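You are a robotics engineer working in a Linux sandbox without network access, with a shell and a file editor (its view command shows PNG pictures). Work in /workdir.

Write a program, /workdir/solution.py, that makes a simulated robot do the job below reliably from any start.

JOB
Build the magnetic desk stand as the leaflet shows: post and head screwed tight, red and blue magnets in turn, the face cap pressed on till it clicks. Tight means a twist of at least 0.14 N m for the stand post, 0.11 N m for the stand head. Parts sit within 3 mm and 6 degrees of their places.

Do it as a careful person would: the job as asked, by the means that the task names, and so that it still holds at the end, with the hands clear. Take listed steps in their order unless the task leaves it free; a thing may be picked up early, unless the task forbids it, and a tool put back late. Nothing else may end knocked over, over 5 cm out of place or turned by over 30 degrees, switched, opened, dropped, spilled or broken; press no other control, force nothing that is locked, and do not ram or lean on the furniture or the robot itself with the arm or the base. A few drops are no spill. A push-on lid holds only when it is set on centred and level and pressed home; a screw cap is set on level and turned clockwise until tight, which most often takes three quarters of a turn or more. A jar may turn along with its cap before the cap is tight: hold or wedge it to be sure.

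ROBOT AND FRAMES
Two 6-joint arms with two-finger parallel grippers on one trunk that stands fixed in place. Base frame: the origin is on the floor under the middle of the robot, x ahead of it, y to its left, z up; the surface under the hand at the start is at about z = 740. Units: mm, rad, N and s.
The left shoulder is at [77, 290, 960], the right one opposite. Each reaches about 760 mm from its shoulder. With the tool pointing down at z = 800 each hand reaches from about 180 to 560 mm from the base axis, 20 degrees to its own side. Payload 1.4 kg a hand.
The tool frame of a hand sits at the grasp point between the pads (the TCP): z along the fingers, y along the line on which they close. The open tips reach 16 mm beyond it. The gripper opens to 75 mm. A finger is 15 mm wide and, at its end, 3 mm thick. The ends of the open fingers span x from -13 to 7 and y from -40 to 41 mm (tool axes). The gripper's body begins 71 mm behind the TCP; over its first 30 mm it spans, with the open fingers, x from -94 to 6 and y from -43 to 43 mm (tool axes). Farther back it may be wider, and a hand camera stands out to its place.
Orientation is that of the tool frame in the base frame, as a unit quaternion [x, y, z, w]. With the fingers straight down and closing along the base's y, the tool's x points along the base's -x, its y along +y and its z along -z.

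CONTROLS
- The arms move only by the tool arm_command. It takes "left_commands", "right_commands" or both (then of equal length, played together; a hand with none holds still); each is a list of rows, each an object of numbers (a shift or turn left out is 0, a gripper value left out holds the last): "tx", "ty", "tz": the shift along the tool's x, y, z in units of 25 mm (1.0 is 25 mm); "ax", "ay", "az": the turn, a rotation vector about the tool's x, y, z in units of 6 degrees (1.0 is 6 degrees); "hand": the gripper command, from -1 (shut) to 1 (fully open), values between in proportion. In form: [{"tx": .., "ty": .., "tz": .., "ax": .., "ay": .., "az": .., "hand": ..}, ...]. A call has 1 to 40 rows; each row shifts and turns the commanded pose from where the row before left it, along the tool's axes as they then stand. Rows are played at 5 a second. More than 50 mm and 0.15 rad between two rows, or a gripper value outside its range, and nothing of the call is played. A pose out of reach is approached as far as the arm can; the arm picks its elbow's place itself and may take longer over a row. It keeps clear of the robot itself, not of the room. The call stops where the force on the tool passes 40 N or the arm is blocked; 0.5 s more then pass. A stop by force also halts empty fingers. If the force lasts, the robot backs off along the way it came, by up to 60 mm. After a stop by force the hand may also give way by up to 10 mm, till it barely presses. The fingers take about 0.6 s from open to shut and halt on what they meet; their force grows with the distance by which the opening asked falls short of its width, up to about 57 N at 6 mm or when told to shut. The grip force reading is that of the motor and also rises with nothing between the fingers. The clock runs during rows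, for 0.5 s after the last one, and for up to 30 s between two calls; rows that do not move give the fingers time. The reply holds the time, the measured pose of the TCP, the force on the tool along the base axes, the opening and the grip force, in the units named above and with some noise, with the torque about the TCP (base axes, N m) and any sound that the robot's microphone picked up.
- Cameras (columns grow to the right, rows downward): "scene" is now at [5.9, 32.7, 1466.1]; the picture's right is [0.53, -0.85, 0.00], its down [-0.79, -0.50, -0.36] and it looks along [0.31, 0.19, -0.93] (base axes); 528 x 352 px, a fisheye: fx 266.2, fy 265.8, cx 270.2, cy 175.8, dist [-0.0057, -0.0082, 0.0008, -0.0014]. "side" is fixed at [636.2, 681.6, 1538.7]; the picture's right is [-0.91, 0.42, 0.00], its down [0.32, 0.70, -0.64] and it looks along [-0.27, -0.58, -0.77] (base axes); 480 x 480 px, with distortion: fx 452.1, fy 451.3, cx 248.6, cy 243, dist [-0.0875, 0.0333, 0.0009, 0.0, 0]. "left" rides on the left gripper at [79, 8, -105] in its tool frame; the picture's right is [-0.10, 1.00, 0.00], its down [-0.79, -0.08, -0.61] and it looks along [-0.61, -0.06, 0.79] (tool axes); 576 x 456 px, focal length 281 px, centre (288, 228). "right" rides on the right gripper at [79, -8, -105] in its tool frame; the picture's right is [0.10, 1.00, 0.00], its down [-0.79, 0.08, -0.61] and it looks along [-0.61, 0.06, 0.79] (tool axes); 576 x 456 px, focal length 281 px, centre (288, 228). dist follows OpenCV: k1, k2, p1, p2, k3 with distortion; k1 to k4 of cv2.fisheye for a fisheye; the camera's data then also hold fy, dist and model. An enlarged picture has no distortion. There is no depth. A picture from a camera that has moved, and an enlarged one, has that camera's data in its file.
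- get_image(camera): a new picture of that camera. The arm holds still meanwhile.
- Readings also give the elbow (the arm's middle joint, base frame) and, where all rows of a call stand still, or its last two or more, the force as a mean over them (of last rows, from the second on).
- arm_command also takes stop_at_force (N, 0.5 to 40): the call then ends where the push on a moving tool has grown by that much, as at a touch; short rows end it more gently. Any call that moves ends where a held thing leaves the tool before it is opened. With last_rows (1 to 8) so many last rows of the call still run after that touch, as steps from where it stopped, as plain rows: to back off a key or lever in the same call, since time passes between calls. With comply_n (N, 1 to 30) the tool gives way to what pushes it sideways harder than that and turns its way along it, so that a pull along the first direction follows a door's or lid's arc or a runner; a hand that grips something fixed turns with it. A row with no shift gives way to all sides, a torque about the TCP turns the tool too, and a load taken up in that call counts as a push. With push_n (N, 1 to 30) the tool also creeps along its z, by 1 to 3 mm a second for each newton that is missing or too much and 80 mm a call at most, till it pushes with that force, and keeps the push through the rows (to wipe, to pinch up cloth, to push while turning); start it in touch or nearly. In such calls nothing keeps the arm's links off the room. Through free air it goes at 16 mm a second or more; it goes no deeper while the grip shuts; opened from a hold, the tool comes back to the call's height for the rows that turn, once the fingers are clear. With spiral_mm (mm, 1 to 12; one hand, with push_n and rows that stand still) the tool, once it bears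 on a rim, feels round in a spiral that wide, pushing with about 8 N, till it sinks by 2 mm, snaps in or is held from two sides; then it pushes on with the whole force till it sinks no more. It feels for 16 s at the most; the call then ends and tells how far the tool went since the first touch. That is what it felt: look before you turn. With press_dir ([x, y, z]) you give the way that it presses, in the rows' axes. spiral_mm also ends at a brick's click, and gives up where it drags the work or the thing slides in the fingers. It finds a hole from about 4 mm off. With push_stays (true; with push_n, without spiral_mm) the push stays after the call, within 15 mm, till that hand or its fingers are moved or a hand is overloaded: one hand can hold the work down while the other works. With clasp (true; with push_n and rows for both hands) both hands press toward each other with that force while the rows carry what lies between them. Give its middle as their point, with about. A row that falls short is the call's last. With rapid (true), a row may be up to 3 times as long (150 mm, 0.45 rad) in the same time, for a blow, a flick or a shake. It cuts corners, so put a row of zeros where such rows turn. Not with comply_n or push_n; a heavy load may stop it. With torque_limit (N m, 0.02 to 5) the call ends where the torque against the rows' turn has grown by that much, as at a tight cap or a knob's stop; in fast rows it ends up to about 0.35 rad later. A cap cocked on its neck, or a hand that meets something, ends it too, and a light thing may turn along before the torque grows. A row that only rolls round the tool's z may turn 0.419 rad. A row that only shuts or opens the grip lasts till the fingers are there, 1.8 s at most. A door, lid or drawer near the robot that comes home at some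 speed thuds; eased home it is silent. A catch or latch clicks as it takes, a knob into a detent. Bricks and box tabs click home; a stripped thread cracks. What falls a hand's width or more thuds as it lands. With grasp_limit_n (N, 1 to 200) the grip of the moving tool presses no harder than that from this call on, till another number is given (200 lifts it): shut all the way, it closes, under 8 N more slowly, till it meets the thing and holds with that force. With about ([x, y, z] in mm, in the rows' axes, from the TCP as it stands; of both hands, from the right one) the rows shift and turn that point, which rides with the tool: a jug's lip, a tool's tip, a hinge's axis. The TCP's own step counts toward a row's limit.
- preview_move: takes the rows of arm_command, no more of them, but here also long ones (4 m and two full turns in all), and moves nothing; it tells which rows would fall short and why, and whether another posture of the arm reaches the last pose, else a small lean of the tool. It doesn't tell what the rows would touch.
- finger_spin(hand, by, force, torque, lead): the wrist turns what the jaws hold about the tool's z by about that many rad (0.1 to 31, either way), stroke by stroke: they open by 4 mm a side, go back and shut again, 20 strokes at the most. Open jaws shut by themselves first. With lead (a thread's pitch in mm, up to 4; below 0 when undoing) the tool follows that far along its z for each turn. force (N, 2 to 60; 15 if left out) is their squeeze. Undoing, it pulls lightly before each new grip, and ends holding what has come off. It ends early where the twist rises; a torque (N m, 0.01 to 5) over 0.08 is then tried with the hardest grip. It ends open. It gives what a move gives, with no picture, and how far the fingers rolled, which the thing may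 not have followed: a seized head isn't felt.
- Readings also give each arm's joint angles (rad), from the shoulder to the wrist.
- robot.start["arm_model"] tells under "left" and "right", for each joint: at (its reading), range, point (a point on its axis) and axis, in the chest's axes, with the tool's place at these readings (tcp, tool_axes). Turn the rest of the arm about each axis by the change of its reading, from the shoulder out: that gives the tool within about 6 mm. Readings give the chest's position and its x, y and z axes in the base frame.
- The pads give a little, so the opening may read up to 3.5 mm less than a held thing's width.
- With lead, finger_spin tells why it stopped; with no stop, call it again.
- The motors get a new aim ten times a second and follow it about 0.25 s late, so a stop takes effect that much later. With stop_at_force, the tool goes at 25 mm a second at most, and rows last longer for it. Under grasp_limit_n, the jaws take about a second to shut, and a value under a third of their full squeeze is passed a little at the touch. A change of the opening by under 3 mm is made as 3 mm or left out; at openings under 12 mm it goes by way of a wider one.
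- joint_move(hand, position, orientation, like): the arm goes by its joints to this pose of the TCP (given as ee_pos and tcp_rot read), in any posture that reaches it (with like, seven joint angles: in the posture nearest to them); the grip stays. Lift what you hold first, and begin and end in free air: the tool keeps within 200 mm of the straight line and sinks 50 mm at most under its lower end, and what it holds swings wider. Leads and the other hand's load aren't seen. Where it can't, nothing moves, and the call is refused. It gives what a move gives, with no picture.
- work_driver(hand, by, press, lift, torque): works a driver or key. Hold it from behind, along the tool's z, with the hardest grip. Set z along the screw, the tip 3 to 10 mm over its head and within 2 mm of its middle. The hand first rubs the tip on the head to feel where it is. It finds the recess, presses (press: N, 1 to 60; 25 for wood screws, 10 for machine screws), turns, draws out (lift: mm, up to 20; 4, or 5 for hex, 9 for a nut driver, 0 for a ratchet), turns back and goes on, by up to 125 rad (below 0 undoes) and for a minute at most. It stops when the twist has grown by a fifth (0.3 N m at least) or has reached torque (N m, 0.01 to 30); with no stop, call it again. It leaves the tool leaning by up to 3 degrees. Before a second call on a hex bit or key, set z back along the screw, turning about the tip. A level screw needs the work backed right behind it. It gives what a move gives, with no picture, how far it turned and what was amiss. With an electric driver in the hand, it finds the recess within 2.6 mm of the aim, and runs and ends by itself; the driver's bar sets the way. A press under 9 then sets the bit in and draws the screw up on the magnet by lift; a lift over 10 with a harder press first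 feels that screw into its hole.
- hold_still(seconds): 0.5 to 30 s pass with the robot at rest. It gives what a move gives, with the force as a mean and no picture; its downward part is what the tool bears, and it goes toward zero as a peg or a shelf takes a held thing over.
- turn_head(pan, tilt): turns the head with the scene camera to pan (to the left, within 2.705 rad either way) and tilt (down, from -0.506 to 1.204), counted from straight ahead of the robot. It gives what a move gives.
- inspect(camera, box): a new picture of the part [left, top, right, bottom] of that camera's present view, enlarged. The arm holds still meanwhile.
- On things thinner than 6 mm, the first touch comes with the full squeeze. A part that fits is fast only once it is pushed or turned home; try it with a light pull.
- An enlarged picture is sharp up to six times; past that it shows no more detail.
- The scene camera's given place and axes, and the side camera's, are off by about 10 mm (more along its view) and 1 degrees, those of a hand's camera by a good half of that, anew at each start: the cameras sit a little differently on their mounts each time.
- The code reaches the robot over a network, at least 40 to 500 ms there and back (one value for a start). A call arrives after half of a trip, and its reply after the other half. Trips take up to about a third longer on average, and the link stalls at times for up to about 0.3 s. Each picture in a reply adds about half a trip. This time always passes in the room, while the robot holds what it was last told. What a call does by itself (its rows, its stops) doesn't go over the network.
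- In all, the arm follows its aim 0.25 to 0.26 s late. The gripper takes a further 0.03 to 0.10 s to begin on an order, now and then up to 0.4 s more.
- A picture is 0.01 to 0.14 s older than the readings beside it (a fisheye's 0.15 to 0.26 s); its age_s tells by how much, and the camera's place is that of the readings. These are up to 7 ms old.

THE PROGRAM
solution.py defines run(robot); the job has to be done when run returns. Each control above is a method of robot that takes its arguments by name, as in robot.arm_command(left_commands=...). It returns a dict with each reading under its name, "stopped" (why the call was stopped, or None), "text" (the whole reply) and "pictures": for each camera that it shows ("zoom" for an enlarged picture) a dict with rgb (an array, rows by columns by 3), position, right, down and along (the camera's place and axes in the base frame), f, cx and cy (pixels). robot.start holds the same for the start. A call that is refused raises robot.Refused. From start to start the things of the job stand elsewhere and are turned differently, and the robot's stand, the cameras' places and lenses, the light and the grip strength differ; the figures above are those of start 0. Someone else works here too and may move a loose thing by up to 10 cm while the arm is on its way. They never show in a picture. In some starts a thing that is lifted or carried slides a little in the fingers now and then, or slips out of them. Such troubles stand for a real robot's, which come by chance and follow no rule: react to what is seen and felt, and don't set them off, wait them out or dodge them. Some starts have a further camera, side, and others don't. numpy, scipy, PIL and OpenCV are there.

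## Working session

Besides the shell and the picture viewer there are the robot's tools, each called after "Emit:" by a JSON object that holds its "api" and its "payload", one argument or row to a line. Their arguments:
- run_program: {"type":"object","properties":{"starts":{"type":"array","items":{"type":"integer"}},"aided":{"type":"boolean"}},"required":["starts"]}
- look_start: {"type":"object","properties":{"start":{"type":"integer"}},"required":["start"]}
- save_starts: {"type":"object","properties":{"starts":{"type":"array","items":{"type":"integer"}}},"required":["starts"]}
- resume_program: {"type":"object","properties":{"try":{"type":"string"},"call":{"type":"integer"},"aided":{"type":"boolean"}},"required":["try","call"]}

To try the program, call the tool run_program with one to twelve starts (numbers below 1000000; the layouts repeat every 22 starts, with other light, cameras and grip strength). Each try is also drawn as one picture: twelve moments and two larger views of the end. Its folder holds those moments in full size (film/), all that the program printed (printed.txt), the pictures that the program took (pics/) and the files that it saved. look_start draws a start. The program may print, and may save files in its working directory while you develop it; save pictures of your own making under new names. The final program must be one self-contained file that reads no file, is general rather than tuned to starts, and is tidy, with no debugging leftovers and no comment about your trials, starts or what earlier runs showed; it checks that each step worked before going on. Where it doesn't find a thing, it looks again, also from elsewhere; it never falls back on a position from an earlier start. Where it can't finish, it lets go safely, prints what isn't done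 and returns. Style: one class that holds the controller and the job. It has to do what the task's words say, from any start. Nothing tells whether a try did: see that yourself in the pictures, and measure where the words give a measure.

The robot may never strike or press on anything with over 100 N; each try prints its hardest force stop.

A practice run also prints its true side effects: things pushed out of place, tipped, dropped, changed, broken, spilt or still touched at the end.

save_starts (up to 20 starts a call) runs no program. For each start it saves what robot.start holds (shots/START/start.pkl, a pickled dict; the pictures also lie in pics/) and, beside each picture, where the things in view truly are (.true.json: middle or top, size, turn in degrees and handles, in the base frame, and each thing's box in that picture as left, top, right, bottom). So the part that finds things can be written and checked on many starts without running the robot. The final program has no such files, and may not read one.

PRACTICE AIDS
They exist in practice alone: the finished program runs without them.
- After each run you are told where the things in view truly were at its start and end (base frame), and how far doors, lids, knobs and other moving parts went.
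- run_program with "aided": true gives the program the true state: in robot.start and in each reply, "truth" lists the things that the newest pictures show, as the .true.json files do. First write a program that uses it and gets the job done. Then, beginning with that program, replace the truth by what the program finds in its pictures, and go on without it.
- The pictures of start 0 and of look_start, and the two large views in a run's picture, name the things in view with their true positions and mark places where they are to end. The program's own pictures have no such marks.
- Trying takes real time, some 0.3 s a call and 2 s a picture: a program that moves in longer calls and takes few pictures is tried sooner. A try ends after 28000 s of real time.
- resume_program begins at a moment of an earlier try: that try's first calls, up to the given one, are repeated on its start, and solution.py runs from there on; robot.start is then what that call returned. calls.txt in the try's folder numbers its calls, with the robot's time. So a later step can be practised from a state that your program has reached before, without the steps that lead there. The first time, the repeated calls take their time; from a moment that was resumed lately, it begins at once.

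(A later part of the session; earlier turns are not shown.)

```bash
cd /workdir && cat src/60_screw.py src/70_job.py dev/base.py dev/t8.py build.sh
```

```text
    # ------------------------------------------------------------ screwing and pressing

    def pressing(self, hand, a, point, push):
        """The extra aim with which the joints press a point down with push newtons."""
        return -push * jacobian(hand, a, point)[2] / 1000 / STIFFNESS

    def twist(self, hand, axis, count=1):
        """The torque (N m) against a clockwise turn about an upright axis, as a mean of some readings."""
        total = 0
        for k in range(count):
            if k:
                self.now = self.robot.hold_still(seconds=0.5)
            lever = (self.tool(hand)[:3, 3] - axis) / 1000
            total += self.now[hand + "_moment"][2] + np.cross(lever, self.now[hand + "_wrist_force"])[2]
        return total / count

    def swing(self, hand, T, axis, start, end, push=0):
        """Lead the tool about an upright axis from one angle to another, both counted from T."""
        turns = np.linspace(start, end, int(abs(end - start) / (0.07 if push else 0.12)) + 2)
        path = np.array([self.solve(hand, turned(T, rot_z(turn), axis)) for turn in turns])
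        way = np.clip(np.gradient(path, axis=0) / (abs(turns[1] - turns[0]) + 1e-9) / 0.02, -1, 1)
        self.play(hand, [self.lead(hand, a, w) + self.pressing(hand, a, axis, push) for a, w in zip(path, way)], rest=1)

    def plan_strokes(self, hand, part):
        """How good a hand is for screwing a part, its pitch, and the yaws at which a stroke begins and ends."""
        kind, place = part["kind"], frame(part["pose"][:3, 3])
        solids = self.obstacles(self.built())
        middle = heading(place[:3, 3] - arm_base(hand))
        ways = []
        for degrees in range(10, 56, 5):
            def easy(yaw):
                T = place @ grip_pose(kind, yaw, degrees * DEG, SCREWS[kind].height)
                a = self.solve(hand, T)
                return self.within_reach(hand, a, 0.2) and clearance(moved_balls(T, arm_balls(hand, a, 75)), solids) > 15

            first, last = (len(list(itertools.takewhile(easy, middle + side * np.arange(0, 81, 5) * DEG))) - 1
                           for side in (1, -1))
            worth = first + last - degrees / 2.5 + (hand in self.out) - 100 * (first + last < 8)
            ways.append((worth, hand, degrees * DEG, middle + 5 * DEG * first, middle - 5 * DEG * last))
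        return max(ways)

    def see_screw(self, hand, part, guide):
        """Measure where a part that is being screwed stands; returns that, and how high it is on its guide."""
        points = np.r_[part_points(part["kind"], part["pose"]), part_points(guide["kind"], guide["pose"])]
        view = self.look(hand, points[np.abs(points[:, 2] - part["pose"][2, 3]) < 60], 8)
        below = self.see_stand(view, guide, 10, part)
        expected = below @ inverse(guide["pose"]) @ part["pose"]
        poses = [expected @ frame(R=rot_z(a * DEG)) for a in range(0, 60 if part["kind"] == "head" else 1, 10)]
        seen, _, share = max((fit_shape(self.screened(view, part), SHAPES[part["kind"]], T,
                                        (T, spread(0.7, 0.7, 1.5, 0.5, 0.5, 10)), (9, 6, 4, 3, 2)) for T in poses),
                             key=lambda fit: fit[2])
        if share < 0.35:
            raise Trouble("the %s is not seen on the %s" % (part["kind"], guide["kind"]))
        part["pose"] = frame((*guide["pose"][:2, 3], part["pose"][2, 3]), rot_z(heading(seen[:3, 0])))
        return seen, offset(below, seen)[2]

    def stroke(self, hand, part, guide, T, axis, span, idle):
        """Turn the gripped part clockwise by up to span. Returns how far, and whether it has come tight.

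        The hand presses down so that the loose foot cannot turn along. idle gathers the twists read while the
        thread runs free, which are mostly the arm's own friction."""
        screw, turn, step = SCREWS[part["kind"]], 0.0, None
        while turn < span:
            left = part["pose"][2, 3] - guide["pose"][2, 3] - screw.home
            step = step or (span / 3 if left > 1.5 else 12 * DEG)
            self.swing(hand, T, axis, -turn, -turn - step, 10 if left > 1.5 else 20)
            part["pose"] = part["pose"] @ frame((0, 0, -min(LEAD * step / (2 * math.pi), left)), rot_z(-step))
            turn, step = turn + step + 1e-9, None
            friction, twist = np.median(idle), self.twist(hand, axis)
            if twist > friction + 0.07:
                twist = self.twist(hand, axis, 4)
            if twist > friction + screw.twist:
                return turn, True
            if twist > friction + 0.07:
                step = 3 * DEG
            else:
                idle.append(twist)
        return turn, False

    def tighten(self, step):
        kind, (part,), (guide,) = step.kind, self.built(step.kind), self.built(step.guide)
        worth, hand, pitch, first, last = max(self.plan_strokes(hand, part) for hand in SIDE)
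        if worth < -50:
            raise Trouble("no hand can turn the %s" % kind)

        def grip(pose, yaw):
            return frame(pose[:3, 3]) @ grip_pose(kind, yaw, pitch, SCREWS[kind].height)

        width, yaw, idle = min(GRIPS[kind].width + 24, 75), (first + last) / 2, [0.05]
        over = part_balls(kind)[:, 2].max() - SCREWS[kind].height + 15
        self.travel(hand, self.above(hand, grip(part["pose"], yaw), TIPS, over), width)
        seen, _ = self.see_screw(hand, part, guide)
        self.glide(hand, grip(seen, yaw), TIPS)
        for _ in range(int(7 * 2 * math.pi / (first - last))):
            self.swing(hand, grip(seen, first), seen[:3, 3], yaw - first, 0)
            seen, _ = self.see_screw(hand, part, guide)
            self.trim(hand, grip(seen, first), TIPS, 1.2, 3)
            self.set_jaws(hand, 0, 45)
            if not -4.5 < self.opening(hand) - GRIPS[kind].width < 1.5:
                raise Trouble("the fingers did not close on the %s" % kind)
            turn, tight = self.stroke(hand, part, guide, grip(seen, first), seen[:3, 3], first - last, idle)
            yaw = first - turn
            self.play(hand, [self.slack(hand)], rest=1)
            self.set_jaws(hand, width)
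            if tight:
                _, height = self.see_screw(hand, part, guide)
                self.glide(hand, shifted(self.tool(hand), over * UP), TIPS)
                if height > SCREWS[kind].home + 2.5:
                    raise Trouble("the %s has jammed on its thread" % kind)
                part["pose"][2, 3] = guide["pose"][2, 3] + SCREWS[kind].home
                return
        raise Trouble("the %s does not come tight" % kind)

    # ------------------------------------------------------------ the job

    def recover(self):
        """After a mishap: put down what is still held, clear the hands away and find everything again."""
        for hand in sorted(self.out):
            if self.held and self.opening(hand) > GRIPS[self.held["kind"]].width - 5:
                self.put_aside(hand)
            elif self.held:
                self.parts = [p for p in self.parts if p is not self.held]
                self.held = None
            else:
                self.play(hand, [self.slack(hand)], rest=1)
                self.set_jaws(hand, min(self.opening(hand) + 12, 75))
            self.glide(hand, shifted(self.tool(hand), 40 * UP), TIPS)
        self.survey()

    def put_aside(self, hand):
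        part, kind = self.held, self.held["kind"]
        self.glide(hand, shifted(self.tool(hand), 45 * UP), TIPS)
        solids = self.obstacles()
        spots = self.free_spots(hand, part_balls(kind)[:, :2].max() + 8)[::7][:6]
        poses = [frame(spot, rot_z(yaw * DEG)) for spot in spots for yaw in range(0, 360, 15)]
        self.set_down(hand, min(poses, key=lambda T: self.awkwardness(hand, T @ inverse(part["grasp"]), GRIPS[kind].width + 12, solids)))

    def persist(self, action, *details):
        """Do something, and try it again after a mishap."""
        for attempt in range(5):
            try:
                if attempt:
                    self.recover()
                return action(*details)
            except Trouble as trouble:
                last = trouble
        raise last

import pickle,time,os,sys
np.set_printoptions(precision=2,suppress=True,linewidth=200)
KIND={'stand foot':'foot','ballast weight':'ballast','foot cover':'cover','trim ring':'ring','stand post':'post','stand head':'head','red magnet':'red','blue magnet':'blue','face cap':'cap'}
LOG=open('log.txt','w')
def say(*a):
    LOG.write(' '.join(('%.2f'%x if isinstance(x,float) else str(x)) for x in a)+'\n');LOG.flush()
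VIEWS=[];_fit=fit_shape;_make=make_view
def make_view(p,pose):
    v=_make(p,pose);v['n']=len(VIEWS);v['fits']={};VIEWS.append(v)
    for o in VIEWS[:-3]:
        o.pop('edges',None);o.pop('maps',None)
    return v
def name_of(shape):
    return next((k for k,s in SHAPES.items() if s is shape),'stand' if 'pieces' in shape else 'other')
def fit_shape(view,shape,T,prior,*a,**k):
    r=_fit(view,shape,T,prior,*a,**k);n=name_of(shape)
    if 'fits' in view:
        key=(n,tuple(np.round(prior[0][:2,3]/25)) if n in('red','ballast') else 0)
        if r[2]>view['fits'].get(key,(0,0,-1))[2]:view['fits'][key]=(n,r[0],r[2],seen_edges(view,shape,r[0],7)[1],list(view['screens']))
    return r
WR=[]
def dump(j):
    pickle.dump(WR,open('wr.pkl','wb'))
    os.makedirs('v',exist_ok=True)
    for v in VIEWS:
        im=v['rgb'].copy()
        for i,((n,T,s,px,_),col) in enumerate(zip(v['fits'].values(),[(255,0,255),(255,255,0),(0,255,255),(255,128,0)]*20)):
            for p in px: cv2.circle(im,tuple(np.round(p*16).astype(int)),10,col,-1,cv2.LINE_AA,4)
            cv2.putText(im,'%s %.2f'%(n,s),(5,30+16*i),0,.5,col)
        cv2.imwrite('v/%03d.png'%v['n'],im[...,::-1])
    pickle.dump([{k:x for k,x in v.items() if k not in('lab','edges','maps')} for v in VIEWS],open('views.pkl','wb'))
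class Spy:
    def __init__(s,r):s.r=r;s.start=r.start;s.Refused=r.Refused;s.n=0
    def __getattr__(s,k):
        f=getattr(s.r,k)
        def g(**kw):
            s.n+=1;r=f(**kw);s.last=r
            t=[l for l in r['text'].split('\n') if any(w in l.lower() for w in('sound','click','thud','crack','heard','short','stopped'))]
            if t or r.get('stopped'):say('  !call',s.n,k,r.get('stopped'),t)
            return r
        return g
STATE=('aim','lag','errors','sightings','lens','out','held','parts','foot','pallet','bench')
def save(j,tag):
    pickle.dump({'call':j.robot.n,**{k:v for k,v in j.__dict__.items() if k not in('robot','now')}},open('state_%s.pkl'%tag,'wb'));say('STATE',tag,'call',j.robot.n)
def load(j,path):
    j.__dict__.update(pickle.load(open(path,'rb')))
def begin(robot,run=None,tag=None):
    global AIDED
    AIDED='truth' in robot.start;robot=Spy(robot)
    if run is None:return DeskStandJob(robot)
    import glob
    j=DeskStandJob.__new__(DeskStandJob);j.robot=robot;load(j,glob.glob('/workdir/runs/%s*/state_%s.pkl'%(run,tag))[0]);robot.n=j.__dict__.pop('call',29)
    j.now=robot.hold_still(seconds=0.5)
    if not hasattr(j,'optics'):j.optics={h:(281.,np.array([576.,456.])) for h in SIDE}
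    return j
def true_of(j,kind):
    return [(t['centre'],t['yaw'],t['tilt']) for t in j.robot.last.get('truth',[]) if KIND.get(t['name'])==kind]
def from_truth(j,s):
    sys.path.insert(0,'/workdir/tools');from truth import truth
    for t in truth(s%22):
        c=np.array(t['centre'])
        if t['name']=='desk stand pallet':j.pallet=frame((c[0],c[1],MAT))
        if t['name'] in KIND:
            k=KIND[t['name']];yaw=t['yaw']*DEG+(math.pi/2 if k in('ballast','foot') else 0)
            j.parts.append(dict(kind=k,pose=frame((c[0],c[1],t['foot_top_z'][0]),rot_z(yaw)),built=k=='foot'))
    j.foot=next(p for p in j.parts if p['kind']=='foot')
    box=lambda lo,hi:hull(apply(j.pallet,corners(lo,hi)))
    j.bench=[box((-210,-900,-300),(700,900,-12)),box((-150,-350,-12),(150,350,0)),hull(apply(j.pallet,[(x,y,z) for y in(-300,370) for x,z in((175,-12),(320,230),(450,230),(450,-12))]))]
def trace(cls,name,after):
    f=getattr(cls,name)
    def g(self,*a,**k):
        n=self.robot.n;r=f(self,*a,**k)
        try:after(self,r,self.robot.n-n,*a,**k)
        except Exception as e:say('trace',name,repr(e))
        return r
    setattr(cls,name,g)
def off(A,B):
    e=offset(A,B);return np.r_[e[:3],e[3:]/DEG]
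def woff(A,B):
    return np.r_[B[:3,3]-A[:3,3],rot_log(B[:3,:3]@A[:3,:3].T)/DEG]
def fits():
    v=VIEWS[-1];return 'v%d '%v['n']+' '.join('%s %.2f'%(f[0],f[2]) for f in v['fits'].values())
J=DeskStandJob
trace(J,'trim',lambda j,r,n,h,T,pt,*a,**k:say('   trim',n,r,apply(j.tool(h),pt)-apply(T,pt)) if VERB>1 or not r else 0)
trace(J,'see_part',lambda j,r,n,h,p,d,o=():say(' see',fits(),p['pose'][:3,3],'tilt',tilt_of(p['pose'])/DEG) if VERB else 0)
trace(J,'watch',lambda j,r,n,h,g,s,d:say(' watch',fits(),'guide',woff(g['pose']@s,r)[:3],'held',woff(r,j.tool(h)@j.held['grasp']),'grasp',j.held['grasp'][:3,3]) if VERB else 0)
trace(J,'pick',lambda j,r,n,w:say('PICK',w.part['kind'],w.hand,'cost',float(w.cost),'pitch',round(w.pitch/DEG),'lean',round(w.lean/DEG),'at',w.pose[:3,3].round(),'calls',n,'open',j.opening(w.hand),'grasp',w.part['grasp'][:3,3],'#',j.robot.n))
trace(J,'calibrate',lambda j,r,n,h:n and say('CAL',h,len(j.sightings[h]),'res',np.abs([off(k,j.tool(h,a)@rel) for a,rel,k,W in j.sightings[h]]).max(0),'off',j.errors[h][5:11]/DEG,'lens',j.lens[h][:3,3]))
VERB=2
trace(J,'steer',lambda j,r,n,h,goal,free=ALL_JOINTS,*a,**k:say('   steer miss',(j.angles(h)-goal)*free/DEG,'at',goal,'#',j.robot.n) if not k.get('touching') and np.abs((j.angles(h)-goal)*free).max()>1.8*DEG else 0)
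VERB=1
trace(J,'play',lambda j,r,n,h,*a,**k:WR.append((h,j.aim[h].copy(),j.angles(h),j.now[h+'_wrist_force'],j.now[h+'_moment'],j.held and j.held['kind'])))
trace(J,'sits',lambda j,r,n,h,p,g,s,w=2:say('SITS',r,p['kind'],fits(),off(g['pose']@s,p['pose']),'foot',j.foot['pose'][:2,3],heading(j.foot['pose'][:3,0])/DEG,true_of(j,'foot')))
TW=[]
trace(J,'twist',lambda j,r,n,h,ax,c=1:TW.append('%.2f%s'%(r,'*'*(c>1))))
def _st(j,r,n,h,p,g,T,ax,span,idle):
    f=j.now[h+'_wrist_force'];e=woff(turned(T,rot_z(-r[0]),ax),j.tool(h));j.robot.get_image(camera=h) if AIDED else 0
    say(' stroke %d'%(r[0]/DEG),r[1],' '.join(TW),'F',f,'e',e[:3].round(1),'%.1f'%(e[5]),'left %.1f'%(p['pose'][2,3]-g['pose'][2,3]-SCREWS[p['kind']].home),true_of(j,p['kind']),true_of(j,'foot'),'#',j.robot.n);TW.clear()
trace(J,'stroke',_st)
trace(J,'see_screw',lambda j,r,n,h,p,g:say(' screw',fits(),'rise',r[1]) if VERB else 0)
trace(J,'plan_strokes',lambda j,r,n,h,p:say('strokes',r[0],r[1],np.array(r[2:])/DEG))
_lg=J.let_go
def let_go(j,h,*a):
    p=j.held;say(' release',p['kind'],'z %.1f'%((j.tool(h)@p['grasp'])[2,3]-MAT),j.now[h+'_wrist_force']);_lg(j,h,*a)
J.let_go=let_go
AIDED=False
trace(J,'take_stock',lambda j,r,n,v:say('STOCK v%d'%v['n'],' '.join('%s%s%s'%(p['kind'],tuple(int(x) for x in p['pose'][:2,3]),'t%d'%(tilt_of(p['pose'])/DEG) if tilt_of(p['pose'])>.1 else '') for p in j.loose()).replace(', ',','),'#',j.robot.n))
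trace(J,'set_down',lambda j,r,n,h,p:say('SETDOWN',h,p[:3,3],'#',j.robot.n))
class Trouble(RuntimeError):
    def __init__(s,m):super().__init__(m);say('TROUBLE',m,fits() if VIEWS else '')
START=int(os.getcwd().split('start')[-1])
_stroke=J.stroke
def stroke(j,hand,part,guide,T,axis,span,idle):
    r=_stroke(j,hand,part,guide,T,axis,span,idle)
    if r[1] and (START,part['kind']) in((9,'post'),(10,'head'),(16,'post'),(2,'head')):
        for k in range(25):
            j.swing(hand,T,axis,-r[0]-k*2*DEG,-r[0]-(k+1)*2*DEG,32);t=j.twist(hand,axis,3);now=j.now;j.robot.get_image(camera=hand)
            say('ramp',k,t,now[hand+'_wrist_force'],woff(turned(T,rot_z(-r[0]),axis),j.tool(hand))[5],true_of(j,part['kind']),true_of(j,'foot'))
    return r
J.stroke=stroke
def press(j):
    part=j.built('cap')[0];hand=next(iter(j.out));guide=j.built('head')[0]
    top=part['pose'][:3,3]+16*UP;yaw=heading(top-arm_base(hand))
    for pitch in np.arange(10,56,5)*DEG:
        T=frame(top)@grip_pose('cap',yaw,pitch,0)
        if j.solve(hand,T)[2]>.85:break
    say('presspitch',pitch/DEG)
    j.travel(hand,j.above(hand,T,TIPS,15),0);j.set_jaws(hand,0,20)
    j.trim(hand,T,TIPS,.6);j.sink(hand,j.height_over(hand,T,TIPS)+2)
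    a=j.angles(hand)
    for push in(3,6,10,14,18,22,26,30):
        j.play(hand,[j.lead(hand,a,SHOULDER)+j.pressing(hand,a,top,push)],rest=2);now=j.now;j.robot.get_image(camera=hand)
        say('press',push,now[hand+'_wrist_force'],woff(T,j.tool(hand)),true_of(j,'cap'))
    j.play(hand,[j.slack(hand)],rest=1);j.glide(hand,shifted(T,30*UP),TIPS)
    j.set_jaws(hand,70);j.sits(hand,part,guide,frame((0,0,19)))
_confirm=J.confirm
J.confirm=lambda j,h,p,*a:j.sits(h,p,*a) if p['kind']=='cap' else _confirm(j,h,p,*a)
def run(robot):
    j=begin(robot)
    global VERB
    try:
        j.survey()
        j.calibrate('right');j.calibrate('left');save(j,'cal')
        for i,step in enumerate(STEPS):
            VERB=int(i>=4)
            j.persist(j.place,step)
            if step.kind in SCREWS:j.persist(j.tighten,step)
            if step.kind=='post' and START in(9,16):return
        press(j)
    finally:dump(j);say('lag',j.lag['left']/DEG,j.lag['right']/DEG,'kick',j.kick['left'].ravel()/DEG)
#!/bin/bash
# usage: build.sh [dev tail file]; without one builds the final program
cd /workdir
if [ -n "$1" ]; then cat src/[0-8]*.py "$@" > solution.py; else cat src/*.py > solution.py; fi
python3 -m py_compile solution.py
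```

Emit:
{"api": "run_program", "payload": {
  "starts": [9,10,0,3,16],
  "aided": true
}}

```text
start 9: the program crashed; ended at 784 s after 445 calls; force stops 0; side effects: none; picture: runs/026_start9/film.png
truly, at the start (base frame, mm): ballast weight middle [295.0, 185.0, 759.0], turned -87.0 degrees; ballast weight middle [360.0, 185.0, 759.0], turned -94.0 degrees; foot cover middle [418.0, 368.0, 764.0], turned 38.0 degrees; trim ring middle [315.0, 315.0, 757.0], turned -90.0 degrees; red magnet middle [496.0, -70.0, 758.0], turned -85.0 degrees; blue magnet middle [367.0, -122.0, 758.0], turned 5.0 degrees; red magnet middle [466.0, -35.0, 758.0], turned 15.0 degrees; blue magnet middle [247.0, -102.0, 758.0], turned 154.0 degrees; red magnet middle [350.0, -216.0, 758.0], turned -90.0 degrees; blue magnet middle [290.0, -216.0, 758.0], turned -90.0 degrees; stand post middle [465.0, 185.0, 800.0], turned -90.0 degrees; stand head middle [429.0, -126.0, 763.0], turned -51.0 degrees; face cap middle [520.0, -218.0, 760.0], turned -85.0 degrees; stand foot middle [430.0, 50.0, 780.0], turned -90.0 degrees; desk stand pallet middle [390.0, 50.0, 751.0], turned -90.0 degrees; desk stand leaflet middle [684.0, 69.0, 873.0], turned -94.0 degrees
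truly, at the end (base frame, mm): ballast weight middle [459.0, 52.0, 763.0], turned -94.0 degrees; ballast weight middle [414.0, 56.0, 763.0], turned -94.0 degrees; foot cover middle [437.0, 54.0, 774.0], turned -11.0 degrees; trim ring middle [437.0, 54.0, 792.0], turned -135.0 degrees; red magnet middle [496.0, -70.0, 758.0], turned -85.0 degrees; blue magnet middle [367.0, -122.0, 758.0], turned 5.0 degrees; red magnet middle [466.0, -35.0, 758.0], turned 15.0 degrees; blue magnet middle [247.0, -102.0, 758.0], turned 154.0 degrees; red magnet middle [350.0, -216.0, 758.0], turned -90.0 degrees; blue magnet middle [290.0, -216.0, 758.0], turned -90.0 degrees; stand post middle [437.0, 54.0, 845.0], turned -118.0 degrees; stand head middle [429.0, -126.0, 763.0], turned -51.0 degrees; face cap middle [520.0, -218.0, 760.0], turned -85.0 degrees; blue t-shirt middle [557.0, 653.0, 784.0], its own corners (two of the hem, then the upper outer ends) [[463.0, 645.0, 743.0], [567.0, 671.0, 742.0], [476.0, 528.0, 752.0], [489.0, 712.0, 741.0]], the middle of its top edge [666.0, 621.0, 744.0], 12% lying open
Traceback (most recent call last):
  File "solution.py", line 1778, in run
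    if step.kind in SCREWS:j.persist(j.tighten,step)
                           ~~~~~~~~~^^^^^^^^^^^^^^^^
  File "solution.py", line 1630, in persist
    raise last
  File "solution.py", line 1626, in persist
    self.recover()
    ~~~~~~~~~~~~^^
  File "solution.py", line 1611, in recover
    self.survey()
    ~~~~~~~~~~~^^
  File "solution.py", line 1202, in survey
    self.see_stand(view, self.foot, 110)
    ~~~~~~~~~~~~~~^^^^^^^^^^^^^^^^^^^^^^
  File "solution.py", line 1392, in see_stand
    raise Trouble("the stand is not seen")
<run_path>.Trouble: the stand is not seen

start 10: the program crashed; ended at 634 s after 318 calls; force stops 1, the hardest at 40 N; side effects: none; picture: runs/026_start10/film.png
truly, at the start (base frame, mm): ballast weight middle [245.0, 185.0, 759.0], turned -87.0 degrees; ballast weight middle [310.0, 185.0, 759.0], turned -94.0 degrees; foot cover middle [423.0, 368.0, 764.0], turned -14.0 degrees; trim ring middle [265.0, 315.0, 757.0], turned -90.0 degrees; red magnet middle [472.0, 30.0, 758.0], turned 131.0 degrees; blue magnet middle [489.0, -204.0, 758.0], turned 163.0 degrees; red magnet middle [226.0, -29.0, 758.0], turned -85.0 degrees; blue magnet middle [205.0, 17.0, 758.0], turned -81.0 degrees; red magnet middle [300.0, -216.0, 758.0], turned -90.0 degrees; blue magnet middle [240.0, -216.0, 758.0], turned -90.0 degrees; stand post middle [415.0, 185.0, 800.0], turned -90.0 degrees; stand head middle [430.0, -98.0, 763.0], turned -95.0 degrees; face cap middle [415.0, -215.0, 760.0], turned -90.0 degrees; stand foot middle [380.0, 50.0, 780.0], turned -90.0 degrees; desk stand pallet middle [340.0, 50.0, 751.0], turned -90.0 degrees; desk stand leaflet middle [644.0, 102.0, 873.0], turned -94.0 degrees
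truly, at the end (base frame, mm): ballast weight middle [351.0, 48.0, 763.0], turned -89.0 degrees; ballast weight middle [397.0, 48.0, 763.0], turned -89.0 degrees; foot cover middle [375.0, 48.0, 774.0], turned -63.0 degrees; trim ring middle [257.0, 312.0, 757.0], turned -89.0 degrees; red magnet middle [467.0, 29.0, 758.0], turned 131.0 degrees; blue magnet middle [487.0, -204.0, 758.0], turned 164.0 degrees; red magnet middle [222.0, -33.0, 758.0], turned -84.0 degrees; blue magnet middle [201.0, 13.0, 758.0], turned -80.0 degrees; red magnet middle [299.0, -219.0, 758.0], turned -89.0 degrees; blue magnet middle [239.0, -220.0, 758.0], turned -89.0 degrees; stand post middle [408.0, 184.0, 800.0], turned -89.0 degrees; stand head middle [427.0, -99.0, 763.0], turned -94.0 degrees; face cap middle [414.0, -216.0, 760.0], turned -89.0 degrees
Traceback (most recent call last):
  File "solution.py", line 1777, in run
    j.persist(j.place,step)
    ~~~~~~~~~^^^^^^^^^^^^^^
  File "solution.py", line 1630, in persist
    raise last
  File "solution.py", line 1627, in persist
    return action(*details)
  File "solution.py", line 1476, in place
    hand, guide, seat = self.fetch(step)
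                        ~~~~~~~~~~^^^^^^
  File "solution.py", line 1374, in fetch
    if self.approach(way):
       ~~~~~~~~~~~~~^^^^^
  File "solution.py", line 1295, in approach
    self.see_part(hand, part, 14, [shifted(T, under) for T in sum(rests(kind), [])] if kind in COLOURS else ())
    ~~~~~~~~~~~~~^^^^^^^^^^^^^^^^^^^^^^^^^^^^^^^^^^^^^^^^^^^^^^^^^^^^^^^^^^^^^^^^^^^^^^^^^^^^^^^^^^^^^^^^^^^^^^
  File "solution.py", line 1703, in g
    n=self.robot.n;r=f(self,*a,**k)
                     ~^^^^^^^^^^^^^
  File "solution.py", line 1275, in see_part
    raise Trouble("the %s is not where it was" % kind)
<run_path>.Trouble: the ring is not where it was

start 0: the program crashed; ended at 859 s after 417 calls; force stops 0; side effects: none; picture: runs/026_start0/film.png
truly, at the start (base frame, mm): ballast weight middle [345.0, 185.0, 759.0], turned -87.0 degrees; ballast weight middle [410.0, 185.0, 759.0], turned -94.0 degrees; foot cover middle [530.0, 374.0, 764.0], turned -153.0 degrees; trim ring middle [365.0, 315.0, 757.0], turned -90.0 degrees; red magnet middle [608.0, 64.0, 746.0], turned 130.0 degrees; blue magnet middle [437.0, -108.0, 758.0], turned 151.0 degrees; red magnet middle [411.0, -69.0, 758.0], turned 22.0 degrees; blue magnet middle [298.0, -106.0, 758.0], turned -91.0 degrees; red magnet middle [400.0, -216.0, 758.0], turned -90.0 degrees; blue magnet middle [340.0, -216.0, 758.0], turned -90.0 degrees; stand post middle [515.0, 185.0, 800.0], turned -90.0 degrees; stand head middle [543.0, -94.0, 763.0], turned 141.0 degrees; face cap middle [572.0, -243.0, 760.0], turned -43.0 degrees; desk stand pallet middle [440.0, 50.0, 751.0], turned -90.0 degrees; stand foot middle [480.0, 50.0, 780.0], turned -90.0 degrees
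truly, at the end (base frame, mm): ballast weight middle [447.0, 60.0, 763.0], turned -103.0 degrees; ballast weight middle [492.0, 49.0, 763.0], turned -104.0 degrees; foot cover middle [470.0, 54.0, 774.0], turned 160.0 degrees; trim ring middle [471.0, 54.0, 792.0], turned -137.0 degrees; red magnet middle [608.0, 64.0, 746.0], turned 130.0 degrees; blue magnet middle [437.0, -108.0, 758.0], turned 151.0 degrees; red magnet middle [411.0, -69.0, 758.0], turned 22.0 degrees; blue magnet middle [298.0, -106.0, 758.0], turned -90.0 degrees; red magnet middle [400.0, -216.0, 758.0], turned -90.0 degrees; blue magnet middle [340.0, -216.0, 758.0], turned -90.0 degrees; stand post middle [470.0, 54.0, 847.0], turned -174.0 degrees; stand head middle [543.0, -94.0, 763.0], turned 141.0 degrees; face cap middle [572.0, -243.0, 760.0], turned -43.0 degrees
Traceback (most recent call last):
  File "solution.py", line 1778, in run
    if step.kind in SCREWS:j.persist(j.tighten,step)
                           ~~~~~~~~~^^^^^^^^^^^^^^^^
  File "solution.py", line 1630, in persist
    raise last
  File "solution.py", line 1626, in persist
    self.recover()
    ~~~~~~~~~~~~^^
  File "solution.py", line 1611, in recover
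    self.survey()
    ~~~~~~~~~~~^^
  File "solution.py", line 1202, in survey
    self.see_stand(view, self.foot, 110)
    ~~~~~~~~~~~~~~^^^^^^^^^^^^^^^^^^^^^^
  File "solution.py", line 1392, in see_stand
    raise Trouble("the stand is not seen")
<run_path>.Trouble: the stand is not seen

start 3: the program crashed; ended at 682 s after 380 calls; force stops 0; side effects: none; picture: runs/026_start3/film.png
truly, at the start (base frame, mm): ballast weight middle [345.0, 135.0, 759.0], turned -87.0 degrees; ballast weight middle [410.0, 135.0, 759.0], turned -94.0 degrees; foot cover middle [478.0, 293.0, 764.0], turned 71.0 degrees; trim ring middle [365.0, 265.0, 757.0], turned -90.0 degrees; red magnet middle [585.0, 34.0, 758.0], turned 152.0 degrees; blue magnet middle [335.0, 34.0, 758.0], turned 154.0 degrees; red magnet middle [508.0, -72.0, 758.0], turned -45.0 degrees; blue magnet middle [431.0, -132.0, 758.0], turned 158.0 degrees; red magnet middle [400.0, -266.0, 758.0], turned -90.0 degrees; blue magnet middle [340.0, -266.0, 758.0], turned -90.0 degrees; stand post middle [515.0, 135.0, 800.0], turned -90.0 degrees; stand head middle [486.0, -217.0, 763.0], turned 93.0 degrees; face cap middle [547.0, -291.0, 760.0], turned -90.0 degrees; desk stand pallet middle [440.0, 0.0, 751.0], turned -90.0 degrees; stand foot middle [480.0, 0.0, 780.0], turned -90.0 degrees
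truly, at the end (base frame, mm): ballast weight middle [478.0, 6.0, 763.0], turned -90.0 degrees; ballast weight middle [526.0, 7.0, 763.0], turned -90.0 degrees; foot cover middle [503.0, 7.0, 774.0], turned 38.0 degrees; trim ring middle [502.0, 6.0, 792.0], turned -116.0 degrees; red magnet middle [585.0, 34.0, 758.0], turned 152.0 degrees; blue magnet middle [335.0, 34.0, 758.0], turned 154.0 degrees; red magnet middle [508.0, -72.0, 758.0], turned -45.0 degrees; blue magnet middle [431.0, -132.0, 758.0], turned 158.0 degrees; red magnet middle [400.0, -266.0, 758.0], turned -90.0 degrees; blue magnet middle [340.0, -266.0, 758.0], turned -90.0 degrees; stand post middle [502.0, 6.0, 846.0], turned -85.0 degrees; stand head middle [486.0, -217.0, 763.0], turned 93.0 degrees; face cap middle [547.0, -291.0, 760.0], turned -90.0 degrees
Traceback (most recent call last):
  File "solution.py", line 1778, in run
    if step.kind in SCREWS:j.persist(j.tighten,step)
                           ~~~~~~~~~^^^^^^^^^^^^^^^^
  File "solution.py", line 1630, in persist
    raise last
  File "solution.py", line 1626, in persist
    self.recover()
    ~~~~~~~~~~~~^^
  File "solution.py", line 1611, in recover
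    self.survey()
    ~~~~~~~~~~~^^
  File "solution.py", line 1202, in survey
    self.see_stand(view, self.foot, 110)
    ~~~~~~~~~~~~~~^^^^^^^^^^^^^^^^^^^^^^
  File "solution.py", line 1392, in see_stand
    raise Trouble("the stand is not seen")
<run_path>.Trouble: the stand is not seen

start 16: the program crashed; ended at 548 s after 295 calls; force stops 0; side effects: none; picture: runs/026_start16/film.png
truly, at the start (base frame, mm): ballast weight middle [245.0, 135.0, 759.0], turned -87.0 degrees; ballast weight middle [310.0, 135.0, 759.0], turned -94.0 degrees; foot cover middle [389.0, 311.0, 764.0], turned -31.0 degrees; trim ring middle [265.0, 265.0, 757.0], turned -90.0 degrees; red magnet middle [222.0, -95.0, 758.0], turned 101.0 degrees; blue magnet middle [479.0, -48.0, 758.0], turned -162.0 degrees; red magnet middle [347.0, -133.0, 758.0], turned 59.0 degrees; blue magnet middle [326.0, -248.0, 758.0], turned 17.0 degrees; red magnet middle [300.0, -266.0, 758.0], turned -90.0 degrees; blue magnet middle [240.0, -266.0, 758.0], turned -90.0 degrees; stand post middle [415.0, 135.0, 800.0], turned -90.0 degrees; stand head middle [446.0, -104.0, 763.0], turned 77.0 degrees; face cap middle [461.0, -299.0, 760.0], turned -174.0 degrees; desk stand pallet middle [340.0, 0.0, 751.0], turned -90.0 degrees; stand foot middle [380.0, 0.0, 780.0], turned -90.0 degrees; desk stand leaflet middle [638.0, 128.0, 873.0], turned -94.0 degrees
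truly, at the end (base frame, mm): ballast weight middle [356.0, 0.0, 763.0], turned -89.0 degrees; ballast weight middle [402.0, 1.0, 763.0], turned -89.0 degrees; foot cover middle [379.0, 0.0, 774.0], turned -73.0 degrees; trim ring middle [264.0, 265.0, 757.0], turned -90.0 degrees; red magnet middle [222.0, -96.0, 758.0], turned 101.0 degrees; blue magnet middle [479.0, -48.0, 758.0], turned -162.0 degrees; red magnet middle [347.0, -133.0, 758.0], turned 59.0 degrees; blue magnet middle [326.0, -248.0, 758.0], turned 17.0 degrees; red magnet middle [300.0, -266.0, 758.0], turned -90.0 degrees; blue magnet middle [240.0, -267.0, 758.0], turned -90.0 degrees; stand post middle [414.0, 135.0, 800.0], turned -90.0 degrees; stand head middle [446.0, -104.0, 763.0], turned 77.0 degrees; face cap middle [461.0, -299.0, 760.0], turned -174.0 degrees
Traceback (most recent call last):
  File "solution.py", line 1777, in run
    j.persist(j.place,step)
    ~~~~~~~~~^^^^^^^^^^^^^^
  File "solution.py", line 1630, in persist
    raise last
  File "solution.py", line 1627, in persist
    return action(*details)
  File "solution.py", line 1476, in place
    hand, guide, seat = self.fetch(step)
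                        ~~~~~~~~~~^^^^^^
  File "solution.py", line 1374, in fetch
    if self.approach(way):
       ~~~~~~~~~~~~~^^^^^
  File "solution.py", line 1295, in approach
    self.see_part(hand, part, 14, [shifted(T, under) for T in sum(rests(kind), [])] if kind in COLOURS else ())
    ~~~~~~~~~~~~~^^^^^^^^^^^^^^^^^^^^^^^^^^^^^^^^^^^^^^^^^^^^^^^^^^^^^^^^^^^^^^^^^^^^^^^^^^^^^^^^^^^^^^^^^^^^^^
  File "solution.py", line 1703, in g
    n=self.robot.n;r=f(self,*a,**k)
                     ~^^^^^^^^^^^^^
  File "solution.py", line 1275, in see_part
    raise Trouble("the %s is not where it was" % kind)
<run_path>.Trouble: the ring is not where it was
```

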